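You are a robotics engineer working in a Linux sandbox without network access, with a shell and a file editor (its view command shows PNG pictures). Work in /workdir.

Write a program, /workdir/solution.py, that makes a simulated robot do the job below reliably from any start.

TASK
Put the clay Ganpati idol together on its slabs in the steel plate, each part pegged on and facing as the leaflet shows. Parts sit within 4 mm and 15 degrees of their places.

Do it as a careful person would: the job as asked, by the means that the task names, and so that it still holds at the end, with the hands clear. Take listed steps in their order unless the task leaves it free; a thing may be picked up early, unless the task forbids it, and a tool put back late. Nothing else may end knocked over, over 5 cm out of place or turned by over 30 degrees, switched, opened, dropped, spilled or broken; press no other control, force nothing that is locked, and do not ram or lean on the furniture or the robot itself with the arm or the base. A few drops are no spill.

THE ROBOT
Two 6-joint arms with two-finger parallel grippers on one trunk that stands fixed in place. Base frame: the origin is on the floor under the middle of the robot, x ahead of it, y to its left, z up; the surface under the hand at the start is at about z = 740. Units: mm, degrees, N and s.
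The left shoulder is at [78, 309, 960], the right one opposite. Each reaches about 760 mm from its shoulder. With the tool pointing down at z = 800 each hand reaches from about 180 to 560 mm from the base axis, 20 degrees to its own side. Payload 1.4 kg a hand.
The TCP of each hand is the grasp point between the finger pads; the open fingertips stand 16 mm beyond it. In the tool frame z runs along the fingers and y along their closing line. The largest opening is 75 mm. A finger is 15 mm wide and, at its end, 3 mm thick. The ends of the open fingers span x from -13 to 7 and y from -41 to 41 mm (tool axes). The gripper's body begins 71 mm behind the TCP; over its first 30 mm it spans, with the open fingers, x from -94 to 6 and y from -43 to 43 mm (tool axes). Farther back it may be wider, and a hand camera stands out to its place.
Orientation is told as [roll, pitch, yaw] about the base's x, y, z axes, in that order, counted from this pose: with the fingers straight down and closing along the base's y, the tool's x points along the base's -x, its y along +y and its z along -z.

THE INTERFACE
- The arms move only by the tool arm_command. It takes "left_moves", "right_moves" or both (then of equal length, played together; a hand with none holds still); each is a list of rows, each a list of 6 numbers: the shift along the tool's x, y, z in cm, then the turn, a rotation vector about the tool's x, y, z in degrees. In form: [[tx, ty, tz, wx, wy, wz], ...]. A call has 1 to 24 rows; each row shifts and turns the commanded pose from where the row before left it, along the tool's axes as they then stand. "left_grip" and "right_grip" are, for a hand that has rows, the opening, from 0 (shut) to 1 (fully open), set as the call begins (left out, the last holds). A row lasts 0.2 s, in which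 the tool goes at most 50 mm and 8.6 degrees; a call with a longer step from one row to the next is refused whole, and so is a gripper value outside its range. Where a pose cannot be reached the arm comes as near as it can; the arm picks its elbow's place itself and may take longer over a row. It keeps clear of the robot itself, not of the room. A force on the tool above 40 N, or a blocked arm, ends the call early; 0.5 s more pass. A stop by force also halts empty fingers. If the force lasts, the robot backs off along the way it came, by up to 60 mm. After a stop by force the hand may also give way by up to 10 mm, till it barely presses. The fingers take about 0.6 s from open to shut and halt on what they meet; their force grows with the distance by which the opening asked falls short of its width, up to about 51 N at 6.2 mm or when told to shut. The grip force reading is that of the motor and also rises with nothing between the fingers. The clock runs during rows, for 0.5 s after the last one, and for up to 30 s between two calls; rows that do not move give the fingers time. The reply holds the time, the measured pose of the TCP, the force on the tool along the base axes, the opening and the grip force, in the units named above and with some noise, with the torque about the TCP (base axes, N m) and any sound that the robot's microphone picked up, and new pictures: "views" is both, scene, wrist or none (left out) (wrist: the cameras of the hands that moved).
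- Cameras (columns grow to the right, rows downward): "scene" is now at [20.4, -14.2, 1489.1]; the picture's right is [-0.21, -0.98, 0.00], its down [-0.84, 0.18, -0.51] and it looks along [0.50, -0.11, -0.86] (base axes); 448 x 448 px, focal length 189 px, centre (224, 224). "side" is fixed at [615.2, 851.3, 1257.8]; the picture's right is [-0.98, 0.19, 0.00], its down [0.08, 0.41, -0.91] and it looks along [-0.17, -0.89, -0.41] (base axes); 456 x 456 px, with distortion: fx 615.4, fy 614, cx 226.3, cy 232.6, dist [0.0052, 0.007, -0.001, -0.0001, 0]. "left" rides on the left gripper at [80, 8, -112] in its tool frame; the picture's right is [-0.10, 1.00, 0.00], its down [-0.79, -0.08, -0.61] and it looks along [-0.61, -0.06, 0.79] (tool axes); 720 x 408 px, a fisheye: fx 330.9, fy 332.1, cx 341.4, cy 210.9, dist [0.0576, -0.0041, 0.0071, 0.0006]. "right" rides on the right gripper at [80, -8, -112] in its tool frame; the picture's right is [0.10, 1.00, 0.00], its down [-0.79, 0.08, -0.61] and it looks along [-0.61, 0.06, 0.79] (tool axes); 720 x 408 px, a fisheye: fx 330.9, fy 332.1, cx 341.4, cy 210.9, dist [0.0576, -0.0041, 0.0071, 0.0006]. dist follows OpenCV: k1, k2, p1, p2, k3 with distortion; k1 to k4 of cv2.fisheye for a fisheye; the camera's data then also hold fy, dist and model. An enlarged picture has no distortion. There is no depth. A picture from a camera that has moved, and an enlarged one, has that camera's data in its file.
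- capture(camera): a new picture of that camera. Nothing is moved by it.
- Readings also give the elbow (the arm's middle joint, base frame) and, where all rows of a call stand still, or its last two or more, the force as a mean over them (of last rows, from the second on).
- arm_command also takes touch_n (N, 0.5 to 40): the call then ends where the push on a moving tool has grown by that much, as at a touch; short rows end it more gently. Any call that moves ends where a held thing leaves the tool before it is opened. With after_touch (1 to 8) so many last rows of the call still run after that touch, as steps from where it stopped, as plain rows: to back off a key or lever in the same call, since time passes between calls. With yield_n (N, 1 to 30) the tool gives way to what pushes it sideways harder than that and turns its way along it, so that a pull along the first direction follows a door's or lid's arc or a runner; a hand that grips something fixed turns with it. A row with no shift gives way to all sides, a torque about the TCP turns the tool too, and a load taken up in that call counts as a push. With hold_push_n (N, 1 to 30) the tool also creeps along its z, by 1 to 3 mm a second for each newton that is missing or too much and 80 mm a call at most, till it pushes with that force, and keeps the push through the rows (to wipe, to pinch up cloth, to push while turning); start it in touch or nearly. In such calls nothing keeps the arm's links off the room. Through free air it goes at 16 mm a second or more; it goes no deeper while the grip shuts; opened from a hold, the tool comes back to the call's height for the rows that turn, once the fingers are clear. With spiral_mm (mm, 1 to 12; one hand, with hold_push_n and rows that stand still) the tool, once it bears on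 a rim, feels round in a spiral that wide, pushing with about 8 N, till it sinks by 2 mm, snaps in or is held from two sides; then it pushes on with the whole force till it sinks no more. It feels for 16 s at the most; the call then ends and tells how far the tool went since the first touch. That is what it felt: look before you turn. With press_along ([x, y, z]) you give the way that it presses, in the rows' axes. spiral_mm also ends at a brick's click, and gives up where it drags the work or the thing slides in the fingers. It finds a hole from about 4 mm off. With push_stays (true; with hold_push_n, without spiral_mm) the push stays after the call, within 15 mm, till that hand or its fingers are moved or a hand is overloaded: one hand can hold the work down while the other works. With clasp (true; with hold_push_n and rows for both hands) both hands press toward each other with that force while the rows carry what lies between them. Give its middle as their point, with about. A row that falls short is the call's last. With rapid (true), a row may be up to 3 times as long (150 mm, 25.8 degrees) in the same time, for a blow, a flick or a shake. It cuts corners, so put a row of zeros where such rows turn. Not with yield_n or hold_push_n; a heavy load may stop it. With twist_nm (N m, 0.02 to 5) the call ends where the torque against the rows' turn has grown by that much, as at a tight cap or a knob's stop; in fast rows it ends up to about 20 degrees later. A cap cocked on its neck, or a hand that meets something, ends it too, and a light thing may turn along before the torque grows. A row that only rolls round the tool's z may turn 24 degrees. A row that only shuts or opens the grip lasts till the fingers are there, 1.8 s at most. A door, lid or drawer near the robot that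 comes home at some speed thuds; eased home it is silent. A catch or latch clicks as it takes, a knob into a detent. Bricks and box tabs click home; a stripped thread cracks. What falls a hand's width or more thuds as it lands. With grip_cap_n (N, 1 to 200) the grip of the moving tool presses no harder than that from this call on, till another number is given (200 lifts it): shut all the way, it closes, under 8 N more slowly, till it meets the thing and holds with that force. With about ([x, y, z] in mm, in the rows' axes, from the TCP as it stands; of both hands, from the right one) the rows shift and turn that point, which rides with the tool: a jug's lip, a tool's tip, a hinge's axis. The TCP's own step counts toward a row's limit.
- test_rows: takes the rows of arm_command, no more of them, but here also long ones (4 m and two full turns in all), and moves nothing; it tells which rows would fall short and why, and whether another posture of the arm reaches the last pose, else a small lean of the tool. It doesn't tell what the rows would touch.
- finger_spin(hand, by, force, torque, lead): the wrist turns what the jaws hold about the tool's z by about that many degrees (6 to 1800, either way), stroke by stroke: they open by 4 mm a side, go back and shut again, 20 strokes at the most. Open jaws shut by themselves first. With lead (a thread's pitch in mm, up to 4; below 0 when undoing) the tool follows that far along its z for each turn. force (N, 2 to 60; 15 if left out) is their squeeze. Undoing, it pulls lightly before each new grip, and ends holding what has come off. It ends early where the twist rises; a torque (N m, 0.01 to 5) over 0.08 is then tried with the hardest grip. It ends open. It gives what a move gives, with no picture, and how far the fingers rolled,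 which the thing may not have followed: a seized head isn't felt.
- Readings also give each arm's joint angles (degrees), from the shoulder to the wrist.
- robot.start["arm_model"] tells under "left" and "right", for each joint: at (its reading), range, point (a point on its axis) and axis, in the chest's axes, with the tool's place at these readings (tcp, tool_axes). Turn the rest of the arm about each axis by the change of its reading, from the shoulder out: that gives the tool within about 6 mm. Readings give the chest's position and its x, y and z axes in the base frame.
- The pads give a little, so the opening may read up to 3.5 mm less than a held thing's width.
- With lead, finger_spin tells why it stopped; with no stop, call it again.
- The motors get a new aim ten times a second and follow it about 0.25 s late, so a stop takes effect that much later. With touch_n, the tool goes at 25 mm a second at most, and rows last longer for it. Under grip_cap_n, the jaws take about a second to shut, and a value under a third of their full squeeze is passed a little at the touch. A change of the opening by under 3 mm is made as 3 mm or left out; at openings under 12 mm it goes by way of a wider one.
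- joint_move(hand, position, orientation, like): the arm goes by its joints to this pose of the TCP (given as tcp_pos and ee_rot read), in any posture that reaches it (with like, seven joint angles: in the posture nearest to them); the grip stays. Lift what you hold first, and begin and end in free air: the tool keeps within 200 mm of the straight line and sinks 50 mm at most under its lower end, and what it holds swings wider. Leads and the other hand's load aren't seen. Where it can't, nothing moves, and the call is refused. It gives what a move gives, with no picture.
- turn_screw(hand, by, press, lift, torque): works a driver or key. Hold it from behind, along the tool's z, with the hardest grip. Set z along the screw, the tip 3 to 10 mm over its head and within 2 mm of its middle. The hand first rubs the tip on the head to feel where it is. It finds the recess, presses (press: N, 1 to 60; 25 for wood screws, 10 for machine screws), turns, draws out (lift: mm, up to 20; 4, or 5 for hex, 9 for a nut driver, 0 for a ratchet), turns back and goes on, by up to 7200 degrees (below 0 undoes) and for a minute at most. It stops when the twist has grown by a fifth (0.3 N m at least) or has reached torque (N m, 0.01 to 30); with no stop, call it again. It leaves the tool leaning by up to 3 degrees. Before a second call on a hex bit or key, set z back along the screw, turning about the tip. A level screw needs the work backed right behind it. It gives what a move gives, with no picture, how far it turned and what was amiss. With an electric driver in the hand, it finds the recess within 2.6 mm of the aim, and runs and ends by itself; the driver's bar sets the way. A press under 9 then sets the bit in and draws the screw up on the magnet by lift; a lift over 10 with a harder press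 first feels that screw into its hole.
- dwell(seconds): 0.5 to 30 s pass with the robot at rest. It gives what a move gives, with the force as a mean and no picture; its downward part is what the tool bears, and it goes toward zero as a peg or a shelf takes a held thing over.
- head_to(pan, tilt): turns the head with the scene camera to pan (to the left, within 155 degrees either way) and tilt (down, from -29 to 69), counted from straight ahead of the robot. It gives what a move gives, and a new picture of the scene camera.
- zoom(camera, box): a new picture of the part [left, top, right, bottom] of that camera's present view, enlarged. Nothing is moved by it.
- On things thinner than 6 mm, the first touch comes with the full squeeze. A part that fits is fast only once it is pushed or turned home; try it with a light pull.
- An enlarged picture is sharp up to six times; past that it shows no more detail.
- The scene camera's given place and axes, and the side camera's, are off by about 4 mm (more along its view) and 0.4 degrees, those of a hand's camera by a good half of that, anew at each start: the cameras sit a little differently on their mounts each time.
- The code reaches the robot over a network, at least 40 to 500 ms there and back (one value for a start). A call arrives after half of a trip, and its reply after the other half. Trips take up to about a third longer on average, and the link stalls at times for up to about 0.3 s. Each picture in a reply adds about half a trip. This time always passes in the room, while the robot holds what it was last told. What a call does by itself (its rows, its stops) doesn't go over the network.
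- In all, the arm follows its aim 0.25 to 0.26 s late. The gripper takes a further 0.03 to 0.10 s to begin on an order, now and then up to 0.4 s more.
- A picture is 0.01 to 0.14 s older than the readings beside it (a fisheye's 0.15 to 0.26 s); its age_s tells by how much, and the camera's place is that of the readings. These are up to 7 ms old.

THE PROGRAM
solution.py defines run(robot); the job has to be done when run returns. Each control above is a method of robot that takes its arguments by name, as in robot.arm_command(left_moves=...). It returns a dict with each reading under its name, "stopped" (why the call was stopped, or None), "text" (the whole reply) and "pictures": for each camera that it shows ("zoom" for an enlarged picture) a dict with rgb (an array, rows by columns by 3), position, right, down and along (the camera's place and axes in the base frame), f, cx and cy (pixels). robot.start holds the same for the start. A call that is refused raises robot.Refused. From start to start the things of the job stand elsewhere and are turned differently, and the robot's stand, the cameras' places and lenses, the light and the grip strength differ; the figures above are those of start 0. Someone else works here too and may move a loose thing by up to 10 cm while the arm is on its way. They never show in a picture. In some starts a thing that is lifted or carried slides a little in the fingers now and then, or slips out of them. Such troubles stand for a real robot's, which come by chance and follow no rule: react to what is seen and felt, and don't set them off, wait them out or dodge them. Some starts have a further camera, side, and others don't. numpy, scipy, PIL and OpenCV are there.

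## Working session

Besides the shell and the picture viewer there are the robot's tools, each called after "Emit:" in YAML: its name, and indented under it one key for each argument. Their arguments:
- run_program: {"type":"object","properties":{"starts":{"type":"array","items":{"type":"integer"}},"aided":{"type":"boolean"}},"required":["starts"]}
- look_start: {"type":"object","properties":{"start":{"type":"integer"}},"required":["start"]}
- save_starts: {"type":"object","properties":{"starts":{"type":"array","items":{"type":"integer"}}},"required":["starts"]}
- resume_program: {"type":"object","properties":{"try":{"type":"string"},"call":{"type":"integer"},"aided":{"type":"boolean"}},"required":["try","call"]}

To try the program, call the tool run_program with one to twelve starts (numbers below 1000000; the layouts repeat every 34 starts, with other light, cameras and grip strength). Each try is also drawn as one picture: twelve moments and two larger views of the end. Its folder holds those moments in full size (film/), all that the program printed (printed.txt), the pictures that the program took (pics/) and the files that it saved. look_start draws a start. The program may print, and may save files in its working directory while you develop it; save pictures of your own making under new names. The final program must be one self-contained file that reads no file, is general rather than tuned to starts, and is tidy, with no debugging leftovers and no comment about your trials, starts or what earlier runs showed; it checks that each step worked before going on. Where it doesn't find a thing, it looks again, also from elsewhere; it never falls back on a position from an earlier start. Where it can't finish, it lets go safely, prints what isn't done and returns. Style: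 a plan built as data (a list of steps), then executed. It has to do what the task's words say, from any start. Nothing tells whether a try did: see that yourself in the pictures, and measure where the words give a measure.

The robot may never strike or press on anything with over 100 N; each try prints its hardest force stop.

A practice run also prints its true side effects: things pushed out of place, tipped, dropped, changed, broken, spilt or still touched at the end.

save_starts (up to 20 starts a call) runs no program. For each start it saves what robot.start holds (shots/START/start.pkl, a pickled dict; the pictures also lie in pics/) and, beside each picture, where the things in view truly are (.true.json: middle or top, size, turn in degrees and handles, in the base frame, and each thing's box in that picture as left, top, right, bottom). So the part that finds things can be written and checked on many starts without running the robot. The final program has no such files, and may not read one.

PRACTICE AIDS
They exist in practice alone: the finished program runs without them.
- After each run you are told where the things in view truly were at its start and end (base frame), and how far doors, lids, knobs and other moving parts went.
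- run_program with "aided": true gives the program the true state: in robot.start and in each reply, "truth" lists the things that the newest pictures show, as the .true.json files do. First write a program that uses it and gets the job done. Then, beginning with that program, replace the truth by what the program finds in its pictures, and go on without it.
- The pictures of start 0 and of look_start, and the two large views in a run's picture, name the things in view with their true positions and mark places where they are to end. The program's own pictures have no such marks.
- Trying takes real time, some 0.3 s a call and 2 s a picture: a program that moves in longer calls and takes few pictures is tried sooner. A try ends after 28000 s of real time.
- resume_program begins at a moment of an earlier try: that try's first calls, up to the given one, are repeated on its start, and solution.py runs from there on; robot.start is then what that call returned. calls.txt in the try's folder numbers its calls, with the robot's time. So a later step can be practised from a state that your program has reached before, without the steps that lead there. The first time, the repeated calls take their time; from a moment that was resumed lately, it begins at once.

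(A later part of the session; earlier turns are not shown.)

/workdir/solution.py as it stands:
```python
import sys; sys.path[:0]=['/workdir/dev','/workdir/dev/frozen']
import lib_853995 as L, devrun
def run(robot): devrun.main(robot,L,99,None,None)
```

```bash
cd /workdir && ls && ls src && grep -nv "# dev$" src/[0-8]*.py | awk -F: '{l=$0; sub(/^[^:]*:[0-9]*:/,"",l); if (length(l)>120) print}'
```

```text
build.py
dev
mk.py
pics
runs
shots
solution.py
src
src_017
src_018
src_020
src_022
src_023
src_025
src_026
src_027
start0
tmp
10_geometry.py
20_kinematics.py
30_camera.py
40_solids.py
42_shapes.py
43_parts.py
44_outlines.py
46_fit.py
48_survey.py
49_recognise.py
50_pegs.py
52_room.py
54_grasps.py
60_arm.py
62_routes.py
70_moving.py
72_looking.py
74_handling.py
75_seating.py
76_job.py
99_weights.py
src/30_camera.py:26:        maps = np.concatenate([clay_maps(self.rgb[max(top - 48, 0):top + band + 48])[min(top, 48):][:band] for top in tops])
src/30_camera.py:82:                                   mine @ self.T[:3, :3].T @ other.T[:3, :3] @ np.linalg.inv(its), self.rgb.shape[1::-1])
src/30_camera.py:87:        view = View(np.zeros((2 * half, 2 * half, 3), np.uint8), pose(frame(centre - self.eye, self.T[:3, 0]), self.eye),
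src/40_solids.py:120:        """Points and normals, about spacing apart, where the skin turns away from an eye and is not hidden by itself."""
src/43_parts.py:15:        return Solid(self.shape, self.low, self.high, float(np.clip(norm(np.subtract(self.high, self.low)) / 140, 0.6, 1.3)))
src/46_fit.py:109:    shifts = np.stack(np.meshgrid(*(fine * np.arange(-n, n + 1) for n in np.rint(np.broadcast_to(reach, 3) / fine))), -1)
src/46_fit.py:171:    windows = np.lib.stride_tricks.sliding_window_view(np.pad(edges, [(CELLS + 1,) * 2] * 2 + [(0, 0)]), (side,) * 2, (0, 1))
src/48_survey.py:83:        gain = np.median((sample(whole.rgb, whole.project(eye + 500 * tile.rays(uv))) + 1.0) / (sample(tile.rgb, uv) + 1.0),
src/48_survey.py:158:            found.append((line[k] - 2 * line[k - 12:k - 5].mean(), T @ pose(p=(0, 111 + 2 * k, 0)), cells[:, k - 1:k + 20]))
src/48_survey.py:161:    return Box(T @ pose(rot(X, -34), (4 * inked.argmax() - 112, -8, 0)) @ pose(p=(0, 100, 130)), np.array([228, 100, 200]))
src/49_recognise.py:62:        shots = [Shot(view, () if alone else loosely(view.T, piece.centre, 0, 0.8), {piece: (piece.solid, chain)}, known)
src/49_recognise.py:120:    choices = [(best.kind, R) for R in axes] + [(kind, axes[0] @ rot(Y, 180)) for kind in kinds if kind is not best.kind]
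src/52_room.py:142:        return (ahead > -240) & (ahead < 360) & (abs(points[..., 1] + 100) < 680) & (self.furniture[-1].distance(points) > -10)
src/52_room.py:156:                for thing in [*(thing for thing in self.furniture + self.loose if level_at([board], thing.centre) > TABLE),
src/54_grasps.py:9:WRIST_CORES = np.array([[-80, 30, -74, 14], [-80, -30, -74, 14], [-8, 30, -74, 14], [-8, -30, -74, 14], [87, 0, -121.5, 14],
src/54_grasps.py:28:    skews = np.r_[angle(normals, lines) + angle(solid.slope(ends), -lines), 1.5 * angle(extremes[:, 0] - extremes[:, 1], across)]
src/54_grasps.py:50:            near = norm(middles - R @ middles[k]) < 2 + kind.solid.radius / (4 if abs(lines[k, 2]) > 0.8 or kind is HALO else 8)
src/54_grasps.py:131:        near = (norm(tools[..., :3, 3] - SHOULDER[arm.hand]) < 780) & (tools[..., 2, 3] - 100 * tools[..., 2, 2] > TABLE)
src/54_grasps.py:139:            posture = 9 / np.maximum(margin, 1) + np.maximum(slack - margin, 0) + (angle(T[:, :3, 2], -Z) / 60) ** 2 + 3 * T[:, 2, 1] ** 2
src/62_routes.py:58:        piece, arm = Piece(self.kind, self.lying), min(self.arms, key=lambda arm: norm(self.piece.centre - SHOULDER[arm.hand]))
src/62_routes.py:70:        hidden = np.any([thing.hides(eyes.reshape(-1, 3), self.piece.centre) for thing in self.room.hiding(self.piece)], 0)
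src/62_routes.py:98:        """The loose part that keeps the hands from this piece, and the bodies of the arm that would take it; or None."""
src/62_routes.py:143:                            for spot in self.room.free_spots(self.piece, self.keep_off or []) for R in axes], (-1, 4, 4))
src/62_routes.py:182:        rests = [set_down(self.kind, pose(R, spot - R @ self.kind.solid.centre), self.room.boards) for spot in spots for R in axes]
src/62_routes.py:192:        chosen, onward = (np.repeat(column[:480 // len(turns)], len(turns)) for column in self.final_grasps(giver.other))
src/62_routes.py:195:        total[(angle(grasps[:, None, 2, :3], others[:, 2, :3]) < 70) | (other_widths > 30) & (self.kind is EAR)] = np.inf
src/62_routes.py:197:                                (finger_balls(other_widths), finger_balls(other_widths + TO_TAKE), wrist_balls(False))], 1)
src/62_routes.py:209:            total[np.outer(angle(grasps[:, 2, :3], grasps[i, 2, :3]) < 20, angle(others[:, 2, :3], others[j, 2, :3]) < 20)] = np.inf
src/62_routes.py:222:            if all(arm.allowed(q).all() and arm.leeway(q, 50, self.obstacles + arm.other.obstacles(tools[arm.other][k])[:1],
src/70_moving.py:21:        self.room = Room(pose(p=(470, 0, TABLE)), [], [*wall_beside(-340), Box.standing((650, 0), (1000, 3000), 0, TABLE + 175)])
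src/72_looking.py:74:        for piece in [arm.load for arm in self.rig.arms if arm.load] + [piece for piece in self.room.loose if piece.sure]:
src/72_looking.py:172:            piece.kind, piece.solid, piece.T, piece.share = seen.kind, seen.solid, rolled_right(seen, views).T, seen.share
src/74_handling.py:63:            if not (6 if piece.kind is HALO else max(width - 8, 1.5)) < arm.gap < width + (2.6 if arm.other.load else 4):
src/74_handling.py:143:            fits.append((share - 0.14 * bool(fits) - norm(swing) / 600, share, length, inv(tool) @ end_of(chain), shots))
src/75_seating.py:100:            if margin[0] > 3 and arm.allowed(q)[0] and arm.leeway(q, OPEN, self.room.obstacles(), True, arm.load)[0] > 6:
src/75_seating.py:147:                pushes.append(share < 0.45 or (apply(inv(self.room.base), self.foot) - foot) @ self.step.kind.way_in > 2.6)
src/75_seating.py:151:        way, stride, give = (down, 6, 8) if self.misfit()[0] > length + 7 else (-down, 3, 9 + 6 * (self.step.kind is HALO))
src/76_job.py:97:            planner = Planner(self.rig.arms, self.room, its_step, piece, self.tried[its_step.name], keep_off=hindrance[1])
```

```bash
cd /workdir && cat build.py mk.py && cat tmp/ed.py && wc -l src/*.py
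```

```text
import glob,sys,re
src=''.join(open(f).read().strip('\n')+'\n\n\n' for f in sorted(glob.glob('/workdir/src/[0-9]*.py'))).rstrip('\n')+'\n'
hook="""
class DEV:
    say=staticmethod(lambda *a,**k:None); keep=staticmethod(lambda *a,**k:None)
def log(*a): DEV.say(*a)
def keep(*a,**k): DEV.keep(*a,**k)
"""
open('/workdir/dev/lib.py','w').write(src+hook)
if 'final' in sys.argv: open('/workdir/solution.py','w').write(''.join(l for l in src.splitlines(True) if not l.rstrip().endswith('# dev')))
"""python mk.py [steps] [folder call]: builds a development solution.py with a frozen copy of the library."""
import sys,os,shutil,time
os.system('python /workdir/build.py'); name='lib_%d'%(time.time()%1e6); os.makedirs('/workdir/dev/frozen',exist_ok=True); shutil.copy('/workdir/dev/lib.py',f'/workdir/dev/frozen/{name}.py')
steps=int(sys.argv[1]) if len(sys.argv)>1 else 99; state=('/workdir/'+sys.argv[2],int(sys.argv[3])) if len(sys.argv)>3 else None
open('/workdir/solution.py','w').write(f"import sys; sys.path[:0]=['/workdir/dev','/workdir/dev/frozen']\nimport {name} as L, devrun\ndef run(robot): devrun.main(robot,L,{steps},{state},{os.environ.get('ONLY') and os.environ['ONLY'].split(',')})\n")
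def path(f): return f if '/' in f else '/workdir/src/'+f+('' if f.endswith('.py') else '.py')
def sub(f,a,b,n=1):
    p=path(f); s=open(p).read(); assert s.count(a)>=1,(f,a[:60]); assert n!=1 or s.count(a)==1,('many',f,a[:60]); open(p,'w').write(s.replace(a,b))
def cut(f,a,b,new):
    """replaces from a up to (not including) b; b None = end"""
    p=path(f); s=open(p).read(); i=s.index(a); j=len(s) if b is None else s.index(b,i+1); open(p,'w').write(s[:i]+new+s[j:])
   122 src/10_geometry.py
   116 src/20_kinematics.py
    91 src/30_camera.py
   174 src/40_solids.py
   128 src/42_shapes.py
    68 src/43_parts.py
    69 src/44_outlines.py
   179 src/46_fit.py
   163 src/48_survey.py
   148 src/49_recognise.py
    86 src/50_pegs.py
   262 src/52_room.py
   232 src/54_grasps.py
   228 src/60_arm.py
   224 src/62_routes.py
   164 src/70_moving.py
   265 src/72_looking.py
   197 src/74_handling.py
   185 src/75_seating.py
   172 src/76_job.py
   418 src/99_weights.py
  3691 total
```

```bash
cd /workdir && python - <<'E'
import glob
for f in sorted(glob.glob('src/[0-8]*.py')):
    L=open(f).read().split('\n')
    for i,l in enumerate(L):
        if len(l)>120 and not l.endswith('# dev'):
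            print('==',f,i+1)
            for k in range(max(i-1,0),min(i+3,len(L))): print(L[k])
E
```

```text
== src/30_camera.py 26
        tops = range(0, len(self.rgb), band)
        maps = np.concatenate([clay_maps(self.rgb[max(top - 48, 0):top + band + 48])[min(top, 48):][:band] for top in tops])
        maps *= self.rgb.any(2, keepdims=True)
        covered = grown(grown(self.rgb.any(2), 3), -7)
== src/30_camera.py 82
        return cv2.warpPerspective(other.rgb if image is None else image,
                                   mine @ self.T[:3, :3].T @ other.T[:3, :3] @ np.linalg.inv(its), self.rgb.shape[1::-1])

    def facing(self, centre, radius, scale):
== src/30_camera.py 87
        half = int(radius * scale)
        view = View(np.zeros((2 * half, 2 * half, 3), np.uint8), pose(frame(centre - self.eye, self.T[:3, 0]), self.eye),
                    scale * norm(centre - self.eye), (half, half))
        view.hand, view.hidden_by = self.hand, self.hidden_by
== src/40_solids.py 120
    def rim(self, eye, spacing):
        """Points and normals, about spacing apart, where the skin turns away from an eye and is not hidden by itself."""
        facing = np.einsum('ij,ij->i', self.normals, eye - self.points)
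        a, b = self.pairs[:, (facing[self.pairs[0]] > 0) != (facing[self.pairs[1]] > 0)]
== src/43_parts.py 15
    def solid(self):
        return Solid(self.shape, self.low, self.high, float(np.clip(norm(np.subtract(self.high, self.low)) / 140, 0.6, 1.3)))


== src/46_fit.py 109
    fine = max(np.max(reach) / 6, 1.0)
    shifts = np.stack(np.meshgrid(*(fine * np.arange(-n, n + 1) for n in np.rint(np.broadcast_to(reach, 3) / fine))), -1)
    shifts = shifts.reshape(-1, 3)
    worth = -3 * norm(shifts / np.maximum(reach, 1)) ** 2
== src/46_fit.py 171
    rows, columns = np.nonzero(fill > 0.72 * fill.max())
    windows = np.lib.stride_tricks.sliding_window_view(np.pad(edges, [(CELLS + 1,) * 2] * 2 + [(0, 0)]), (side,) * 2, (0, 1))
    u, v = np.moveaxis(np.rint(points[wanted] / cell).astype(int) + CELLS + 1, -1, 0)
    channel = np.where(normals[wanted] > 0, [0, 1], [2, 3])
== src/48_survey.py 83
        uv = np.dstack(np.meshgrid(np.linspace(20, width - 20, 25), np.linspace(20, height - 20, 25)))
        gain = np.median((sample(whole.rgb, whole.project(eye + 500 * tile.rays(uv))) + 1.0) / (sample(tile.rgb, uv) + 1.0),
                         (0, 1))
        weight = plan.repaint(tile, np.float32(np.outer(np.hanning(height), np.hanning(width)) ** 2))[..., None]
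== src/48_survey.py 158
        for k in range(12, 75):
            found.append((line[k] - 2 * line[k - 12:k - 5].mean(), T @ pose(p=(0, 111 + 2 * k, 0)), cells[:, k - 1:k + 20]))
    _, T, cells = max(found, key=lambda entry: entry[0])
    inked = np.convolve(np.minimum(cells.sum(1), 3) - 0.5, np.ones(104), 'valid')
== src/48_survey.py 161
    inked = np.convolve(np.minimum(cells.sum(1), 3) - 0.5, np.ones(104), 'valid')
    return Box(T @ pose(rot(X, -34), (4 * inked.argmax() - 112, -8, 0)) @ pose(p=(0, 100, 130)), np.array([228, 100, 200]))


== src/49_recognise.py 62
        chain = loosely(piece.T, piece.centre, (1.5, 1.5, 15) if upright else 15, (6, 6, 1.5 if alone else 3))
        shots = [Shot(view, () if alone else loosely(view.T, piece.centre, 0, 0.8), {piece: (piece.solid, chain)}, known)
                 for view in views]
        fit(shots, np.maximum(piece.radius / np.array([9, 13, 20, 40]), [2.5, 2, 1.3, 1]), max(1.2, piece.radius / 28))
== src/49_recognise.py 120
    axes = [R @ rot(Z, 360 * k / count) for R in (best.T[:3, :3], frame(Z, best.T[:3, 0])) for k in range(count)]
    choices = [(best.kind, R) for R in axes] + [(kind, axes[0] @ rot(Y, 180)) for kind in kinds if kind is not best.kind]
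    pieces = [Piece(kind, pose(R, best.centre - R @ kind.solid.centre)) for kind, R in choices]
    return front_kept(tested(pieces, views, known)[0], piece.T[:3, 1])
== src/52_room.py 142
        ahead = points[..., 0] - self.base[0, 3]
        return (ahead > -240) & (ahead < 360) & (abs(points[..., 1] + 100) < 680) & (self.furniture[-1].distance(points) > -10)

    def in_plate(self, points, margin=0.0):
== src/52_room.py 156
            if level_at([board], pivot) > TABLE:
                for thing in [*(thing for thing in self.furniture + self.loose if level_at([board], thing.centre) > TABLE),
                              board]:
                    thing.T = turned(thing.T, yaw * Z, pivot)
== src/54_grasps.py 9
FINGER_CORNERS = np.array([[7, 2, 16, 0], [-4, 2, 16, 0], [7, 22, -55, 0], [-47, 13, -29, 0], [-90, 20, -55, 0.0]])
WRIST_CORES = np.array([[-80, 30, -74, 14], [-80, -30, -74, 14], [-8, 30, -74, 14], [-8, -30, -74, 14], [87, 0, -121.5, 14],
                        *WRIST_MOTORS])

== src/54_grasps.py 28
    extremes = np.array([upper[[(upper @ line).argmax(), (upper @ line).argmin()]] for line in across])
    skews = np.r_[angle(normals, lines) + angle(solid.slope(ends), -lines), 1.5 * angle(extremes[:, 0] - extremes[:, 1], across)]
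    spots, lines = np.r_[np.stack([starts, ends], 1), extremes][skews < 28], np.r_[lines, across][skews < 28]
    skews = skews[skews < 28]
== src/54_grasps.py 50
        for R in turns:
            near = norm(middles - R @ middles[k]) < 2 + kind.solid.radius / (4 if abs(lines[k, 2]) > 0.8 or kind is HALO else 8)
            ranks[near & (abs(lines @ R @ lines[k]) > 0.96)] = np.inf

== src/54_grasps.py 131
        self.cost, self.checked = np.full(tools.shape[:2], np.inf), np.zeros(tools.shape[:2], bool)
        near = (norm(tools[..., :3, 3] - SHOULDER[arm.hand]) < 780) & (tools[..., 2, 3] - 100 * tools[..., 2, 2] > TABLE)
        for cells in np.array_split(np.argwhere(near), 1 + near.sum() // 4000):
            T = tools[tuple(cells.T)]
== src/54_grasps.py 139
                            for balls in (corners, corners * [1, -1, 1, 1], WRIST_CORES)], 0) > 0.9 - grace
            posture = 9 / np.maximum(margin, 1) + np.maximum(slack - margin, 0) + (angle(T[:, :3, 2], -Z) / 60) ** 2 + 3 * T[:, 2, 1] ** 2
            self.cost[tuple(cells.T)] = np.where(clear, posture + (np.maximum(70 - elbow, 0) / 20) ** 2, np.inf)
        self.cost += costs
== src/62_routes.py 58
        """The piece's poses in the tool's axes, the widths there, and their costs."""
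        piece, arm = Piece(self.kind, self.lying), min(self.arms, key=lambda arm: norm(self.piece.centre - SHOULDER[arm.hand]))
        grasps, widths, costs = map(np.array, zip(*grasps_of(self.kind, self.piece.T[2, :3])))
        sound = slipperiness(piece, grasps, widths) < 100
== src/62_routes.py 70
        eyes = (backed(tools, 35) @ arm.model.mount)[..., :3, 3]
        hidden = np.any([thing.hides(eyes.reshape(-1, 3), self.piece.centre) for thing in self.room.hiding(self.piece)], 0)
        return Visits(arm, tools, widths, 9 * hidden.reshape(eyes.shape[:2]), TO_TAKE, self.lift, obstacles)

== src/62_routes.py 98
    def hindrance(self):
        """The loose part that keeps the hands from this piece, and the bodies of the arm that would take it; or None."""
        near = [other for other in self.room.loose if 0 < norm(other.centre - self.piece.centre) < 280]
        obstacles = self.room.obstacles(self.piece, *near)
== src/62_routes.py 143
        rests = np.reshape([set_down(self.kind, pose(R, spot - R @ solid.centre), boards)
                            for spot in self.room.free_spots(self.piece, self.keep_off or []) for R in axes], (-1, 4, 4))
        balls = carried(rests, balls_round(solid, 6))
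        standing = [*self.room.furniture, self.room.rim, *self.room.pieces(self.piece), *(self.keep_off or [])]
== src/62_routes.py 182
        axes = turn(RANDOM.normal(0, (20, 20, 60), (30, 3))) @ DOWN @ arm.load.T[:3, :3]
        rests = [set_down(self.kind, pose(R, spot - R @ self.kind.solid.centre), self.room.boards) for spot in spots for R in axes]
        tools = shifted(np.reshape(rests, (-1, 4, 4)) @ inv(arm.load.T), np.outer([0, 4, 8], Z)[:, None])
        leave = Visits(arm, tools, arm.gap + 1.5, np.array([[0], [4], [8]]), TO_LEAVE, LIFT, self.obstacles, 1.5)
== src/62_routes.py 192
        turns = alike_poses(self.kind, np.eye(4), 12)
        chosen, onward = (np.repeat(column[:480 // len(turns)], len(turns)) for column in self.final_grasps(giver.other))
        others, other_widths = self.grasps[chosen] @ np.resize(turns, (len(chosen), 4, 4)), self.widths[chosen]
        total = self.detour + 2 + costs[:, None] + onward
== src/62_routes.py 195
        total = self.detour + 2 + costs[:, None] + onward
        total[(angle(grasps[:, None, 2, :3], others[:, 2, :3]) < 70) | (other_widths > 30) & (self.kind is EAR)] = np.inf
        taker = np.concatenate([carried(inv(others), balls) for balls in
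                                (finger_balls(other_widths), finger_balls(other_widths + TO_TAKE), wrist_balls(False))], 1)
== src/62_routes.py 197
        taker = np.concatenate([carried(inv(others), balls) for balls in
                                (finger_balls(other_widths), finger_balls(other_widths + TO_TAKE), wrist_balls(False))], 1)
        for row, G, width in zip(total, grasps, widths):
            apart = np.flatnonzero(np.isfinite(row))
== src/62_routes.py 209
                return
            total[np.outer(angle(grasps[:, 2, :3], grasps[i, 2, :3]) < 20, angle(others[:, 2, :3], others[j, 2, :3]) < 20)] = np.inf

    def meetings(self, giver, grasp, other):
== src/62_routes.py 222
            postures = {arm: arm.solve(backed(T[k], np.array([0, STAND_OFF])))[0] for arm, T in tools.items()}
            if all(arm.allowed(q).all() and arm.leeway(q, 50, self.obstacles + arm.other.obstacles(tools[arm.other][k])[:1],
                                                       False).min() > 8 for arm, q in postures.items()):
                yield costs[k], tools[giver][k]
== src/70_moving.py 21
        self.arms[0].other, self.arms[1].other = self.arms[::-1]
        self.room = Room(pose(p=(470, 0, TABLE)), [], [*wall_beside(-340), Box.standing((650, 0), (1000, 3000), 0, TABLE + 175)])

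    def obstacles(self, arm):
== src/72_looking.py 74
        kinds = self.unseated()
        for piece in [arm.load for arm in self.rig.arms if arm.load] + [piece for piece in self.room.loose if piece.sure]:
            if piece.kind in kinds:
                kinds.remove(piece.kind)
== src/72_looking.py 172
        if piece.sure:
            piece.kind, piece.solid, piece.T, piece.share = seen.kind, seen.solid, rolled_right(seen, views).T, seen.share
        else:
            self.room.loose.remove(piece)
== src/74_handling.py 63
            log('gripped', round(width, 1), arm.gap, arm.reply[arm.hand + '_finger_force'], (arm.tool - goal)[:3, 3])  # dev
            if not (6 if piece.kind is HALO else max(width - 8, 1.5)) < arm.gap < width + (2.6 if arm.other.load else 4):
                arm.wait(1, grip=opening)
                raise Trouble('the fingers did not close on it as they should')
== src/74_handling.py 143
            share = found * min(length / 40, 1)
            fits.append((share - 0.14 * bool(fits) - norm(swing) / 600, share, length, inv(tool) @ end_of(chain), shots))
            if fits[-1][0] > 0.76:
                break
== src/75_seating.py 100
            q, margin = arm.solve(tool[None])
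            if margin[0] > 3 and arm.allowed(q)[0] and arm.leeway(q, OPEN, self.room.obstacles(), True, arm.load)[0] > 6:
                self.rig.approach(arm, tool, 0 * Z)
                self.post_watcher(tool, 24, (0, 50, 100), 300)
== src/75_seating.py 147
                share = self.shares(3)[1][0]
                pushes.append(share < 0.45 or (apply(inv(self.room.base), self.foot) - foot) @ self.step.kind.way_in > 2.6)
            return any(pushes)

== src/75_seating.py 151
        arm, length, down = self.arm, self.step.length, -self.out
        way, stride, give = (down, 6, 8) if self.misfit()[0] > length + 7 else (-down, 3, 9 + 6 * (self.step.kind is HALO))
        arm.creep(self.tool(length + 7), way, stride, 1.5, give=give, point=self.hole)
        if self.observe(3) < 0.35 and self.wary:
== src/76_job.py 97
            its_step = next(other for other in PLAN if other.kind is piece.kind)
            planner = Planner(self.rig.arms, self.room, its_step, piece, self.tried[its_step.name], keep_off=hindrance[1])
            choice = planner.first_grasp()
        if not choice:
```

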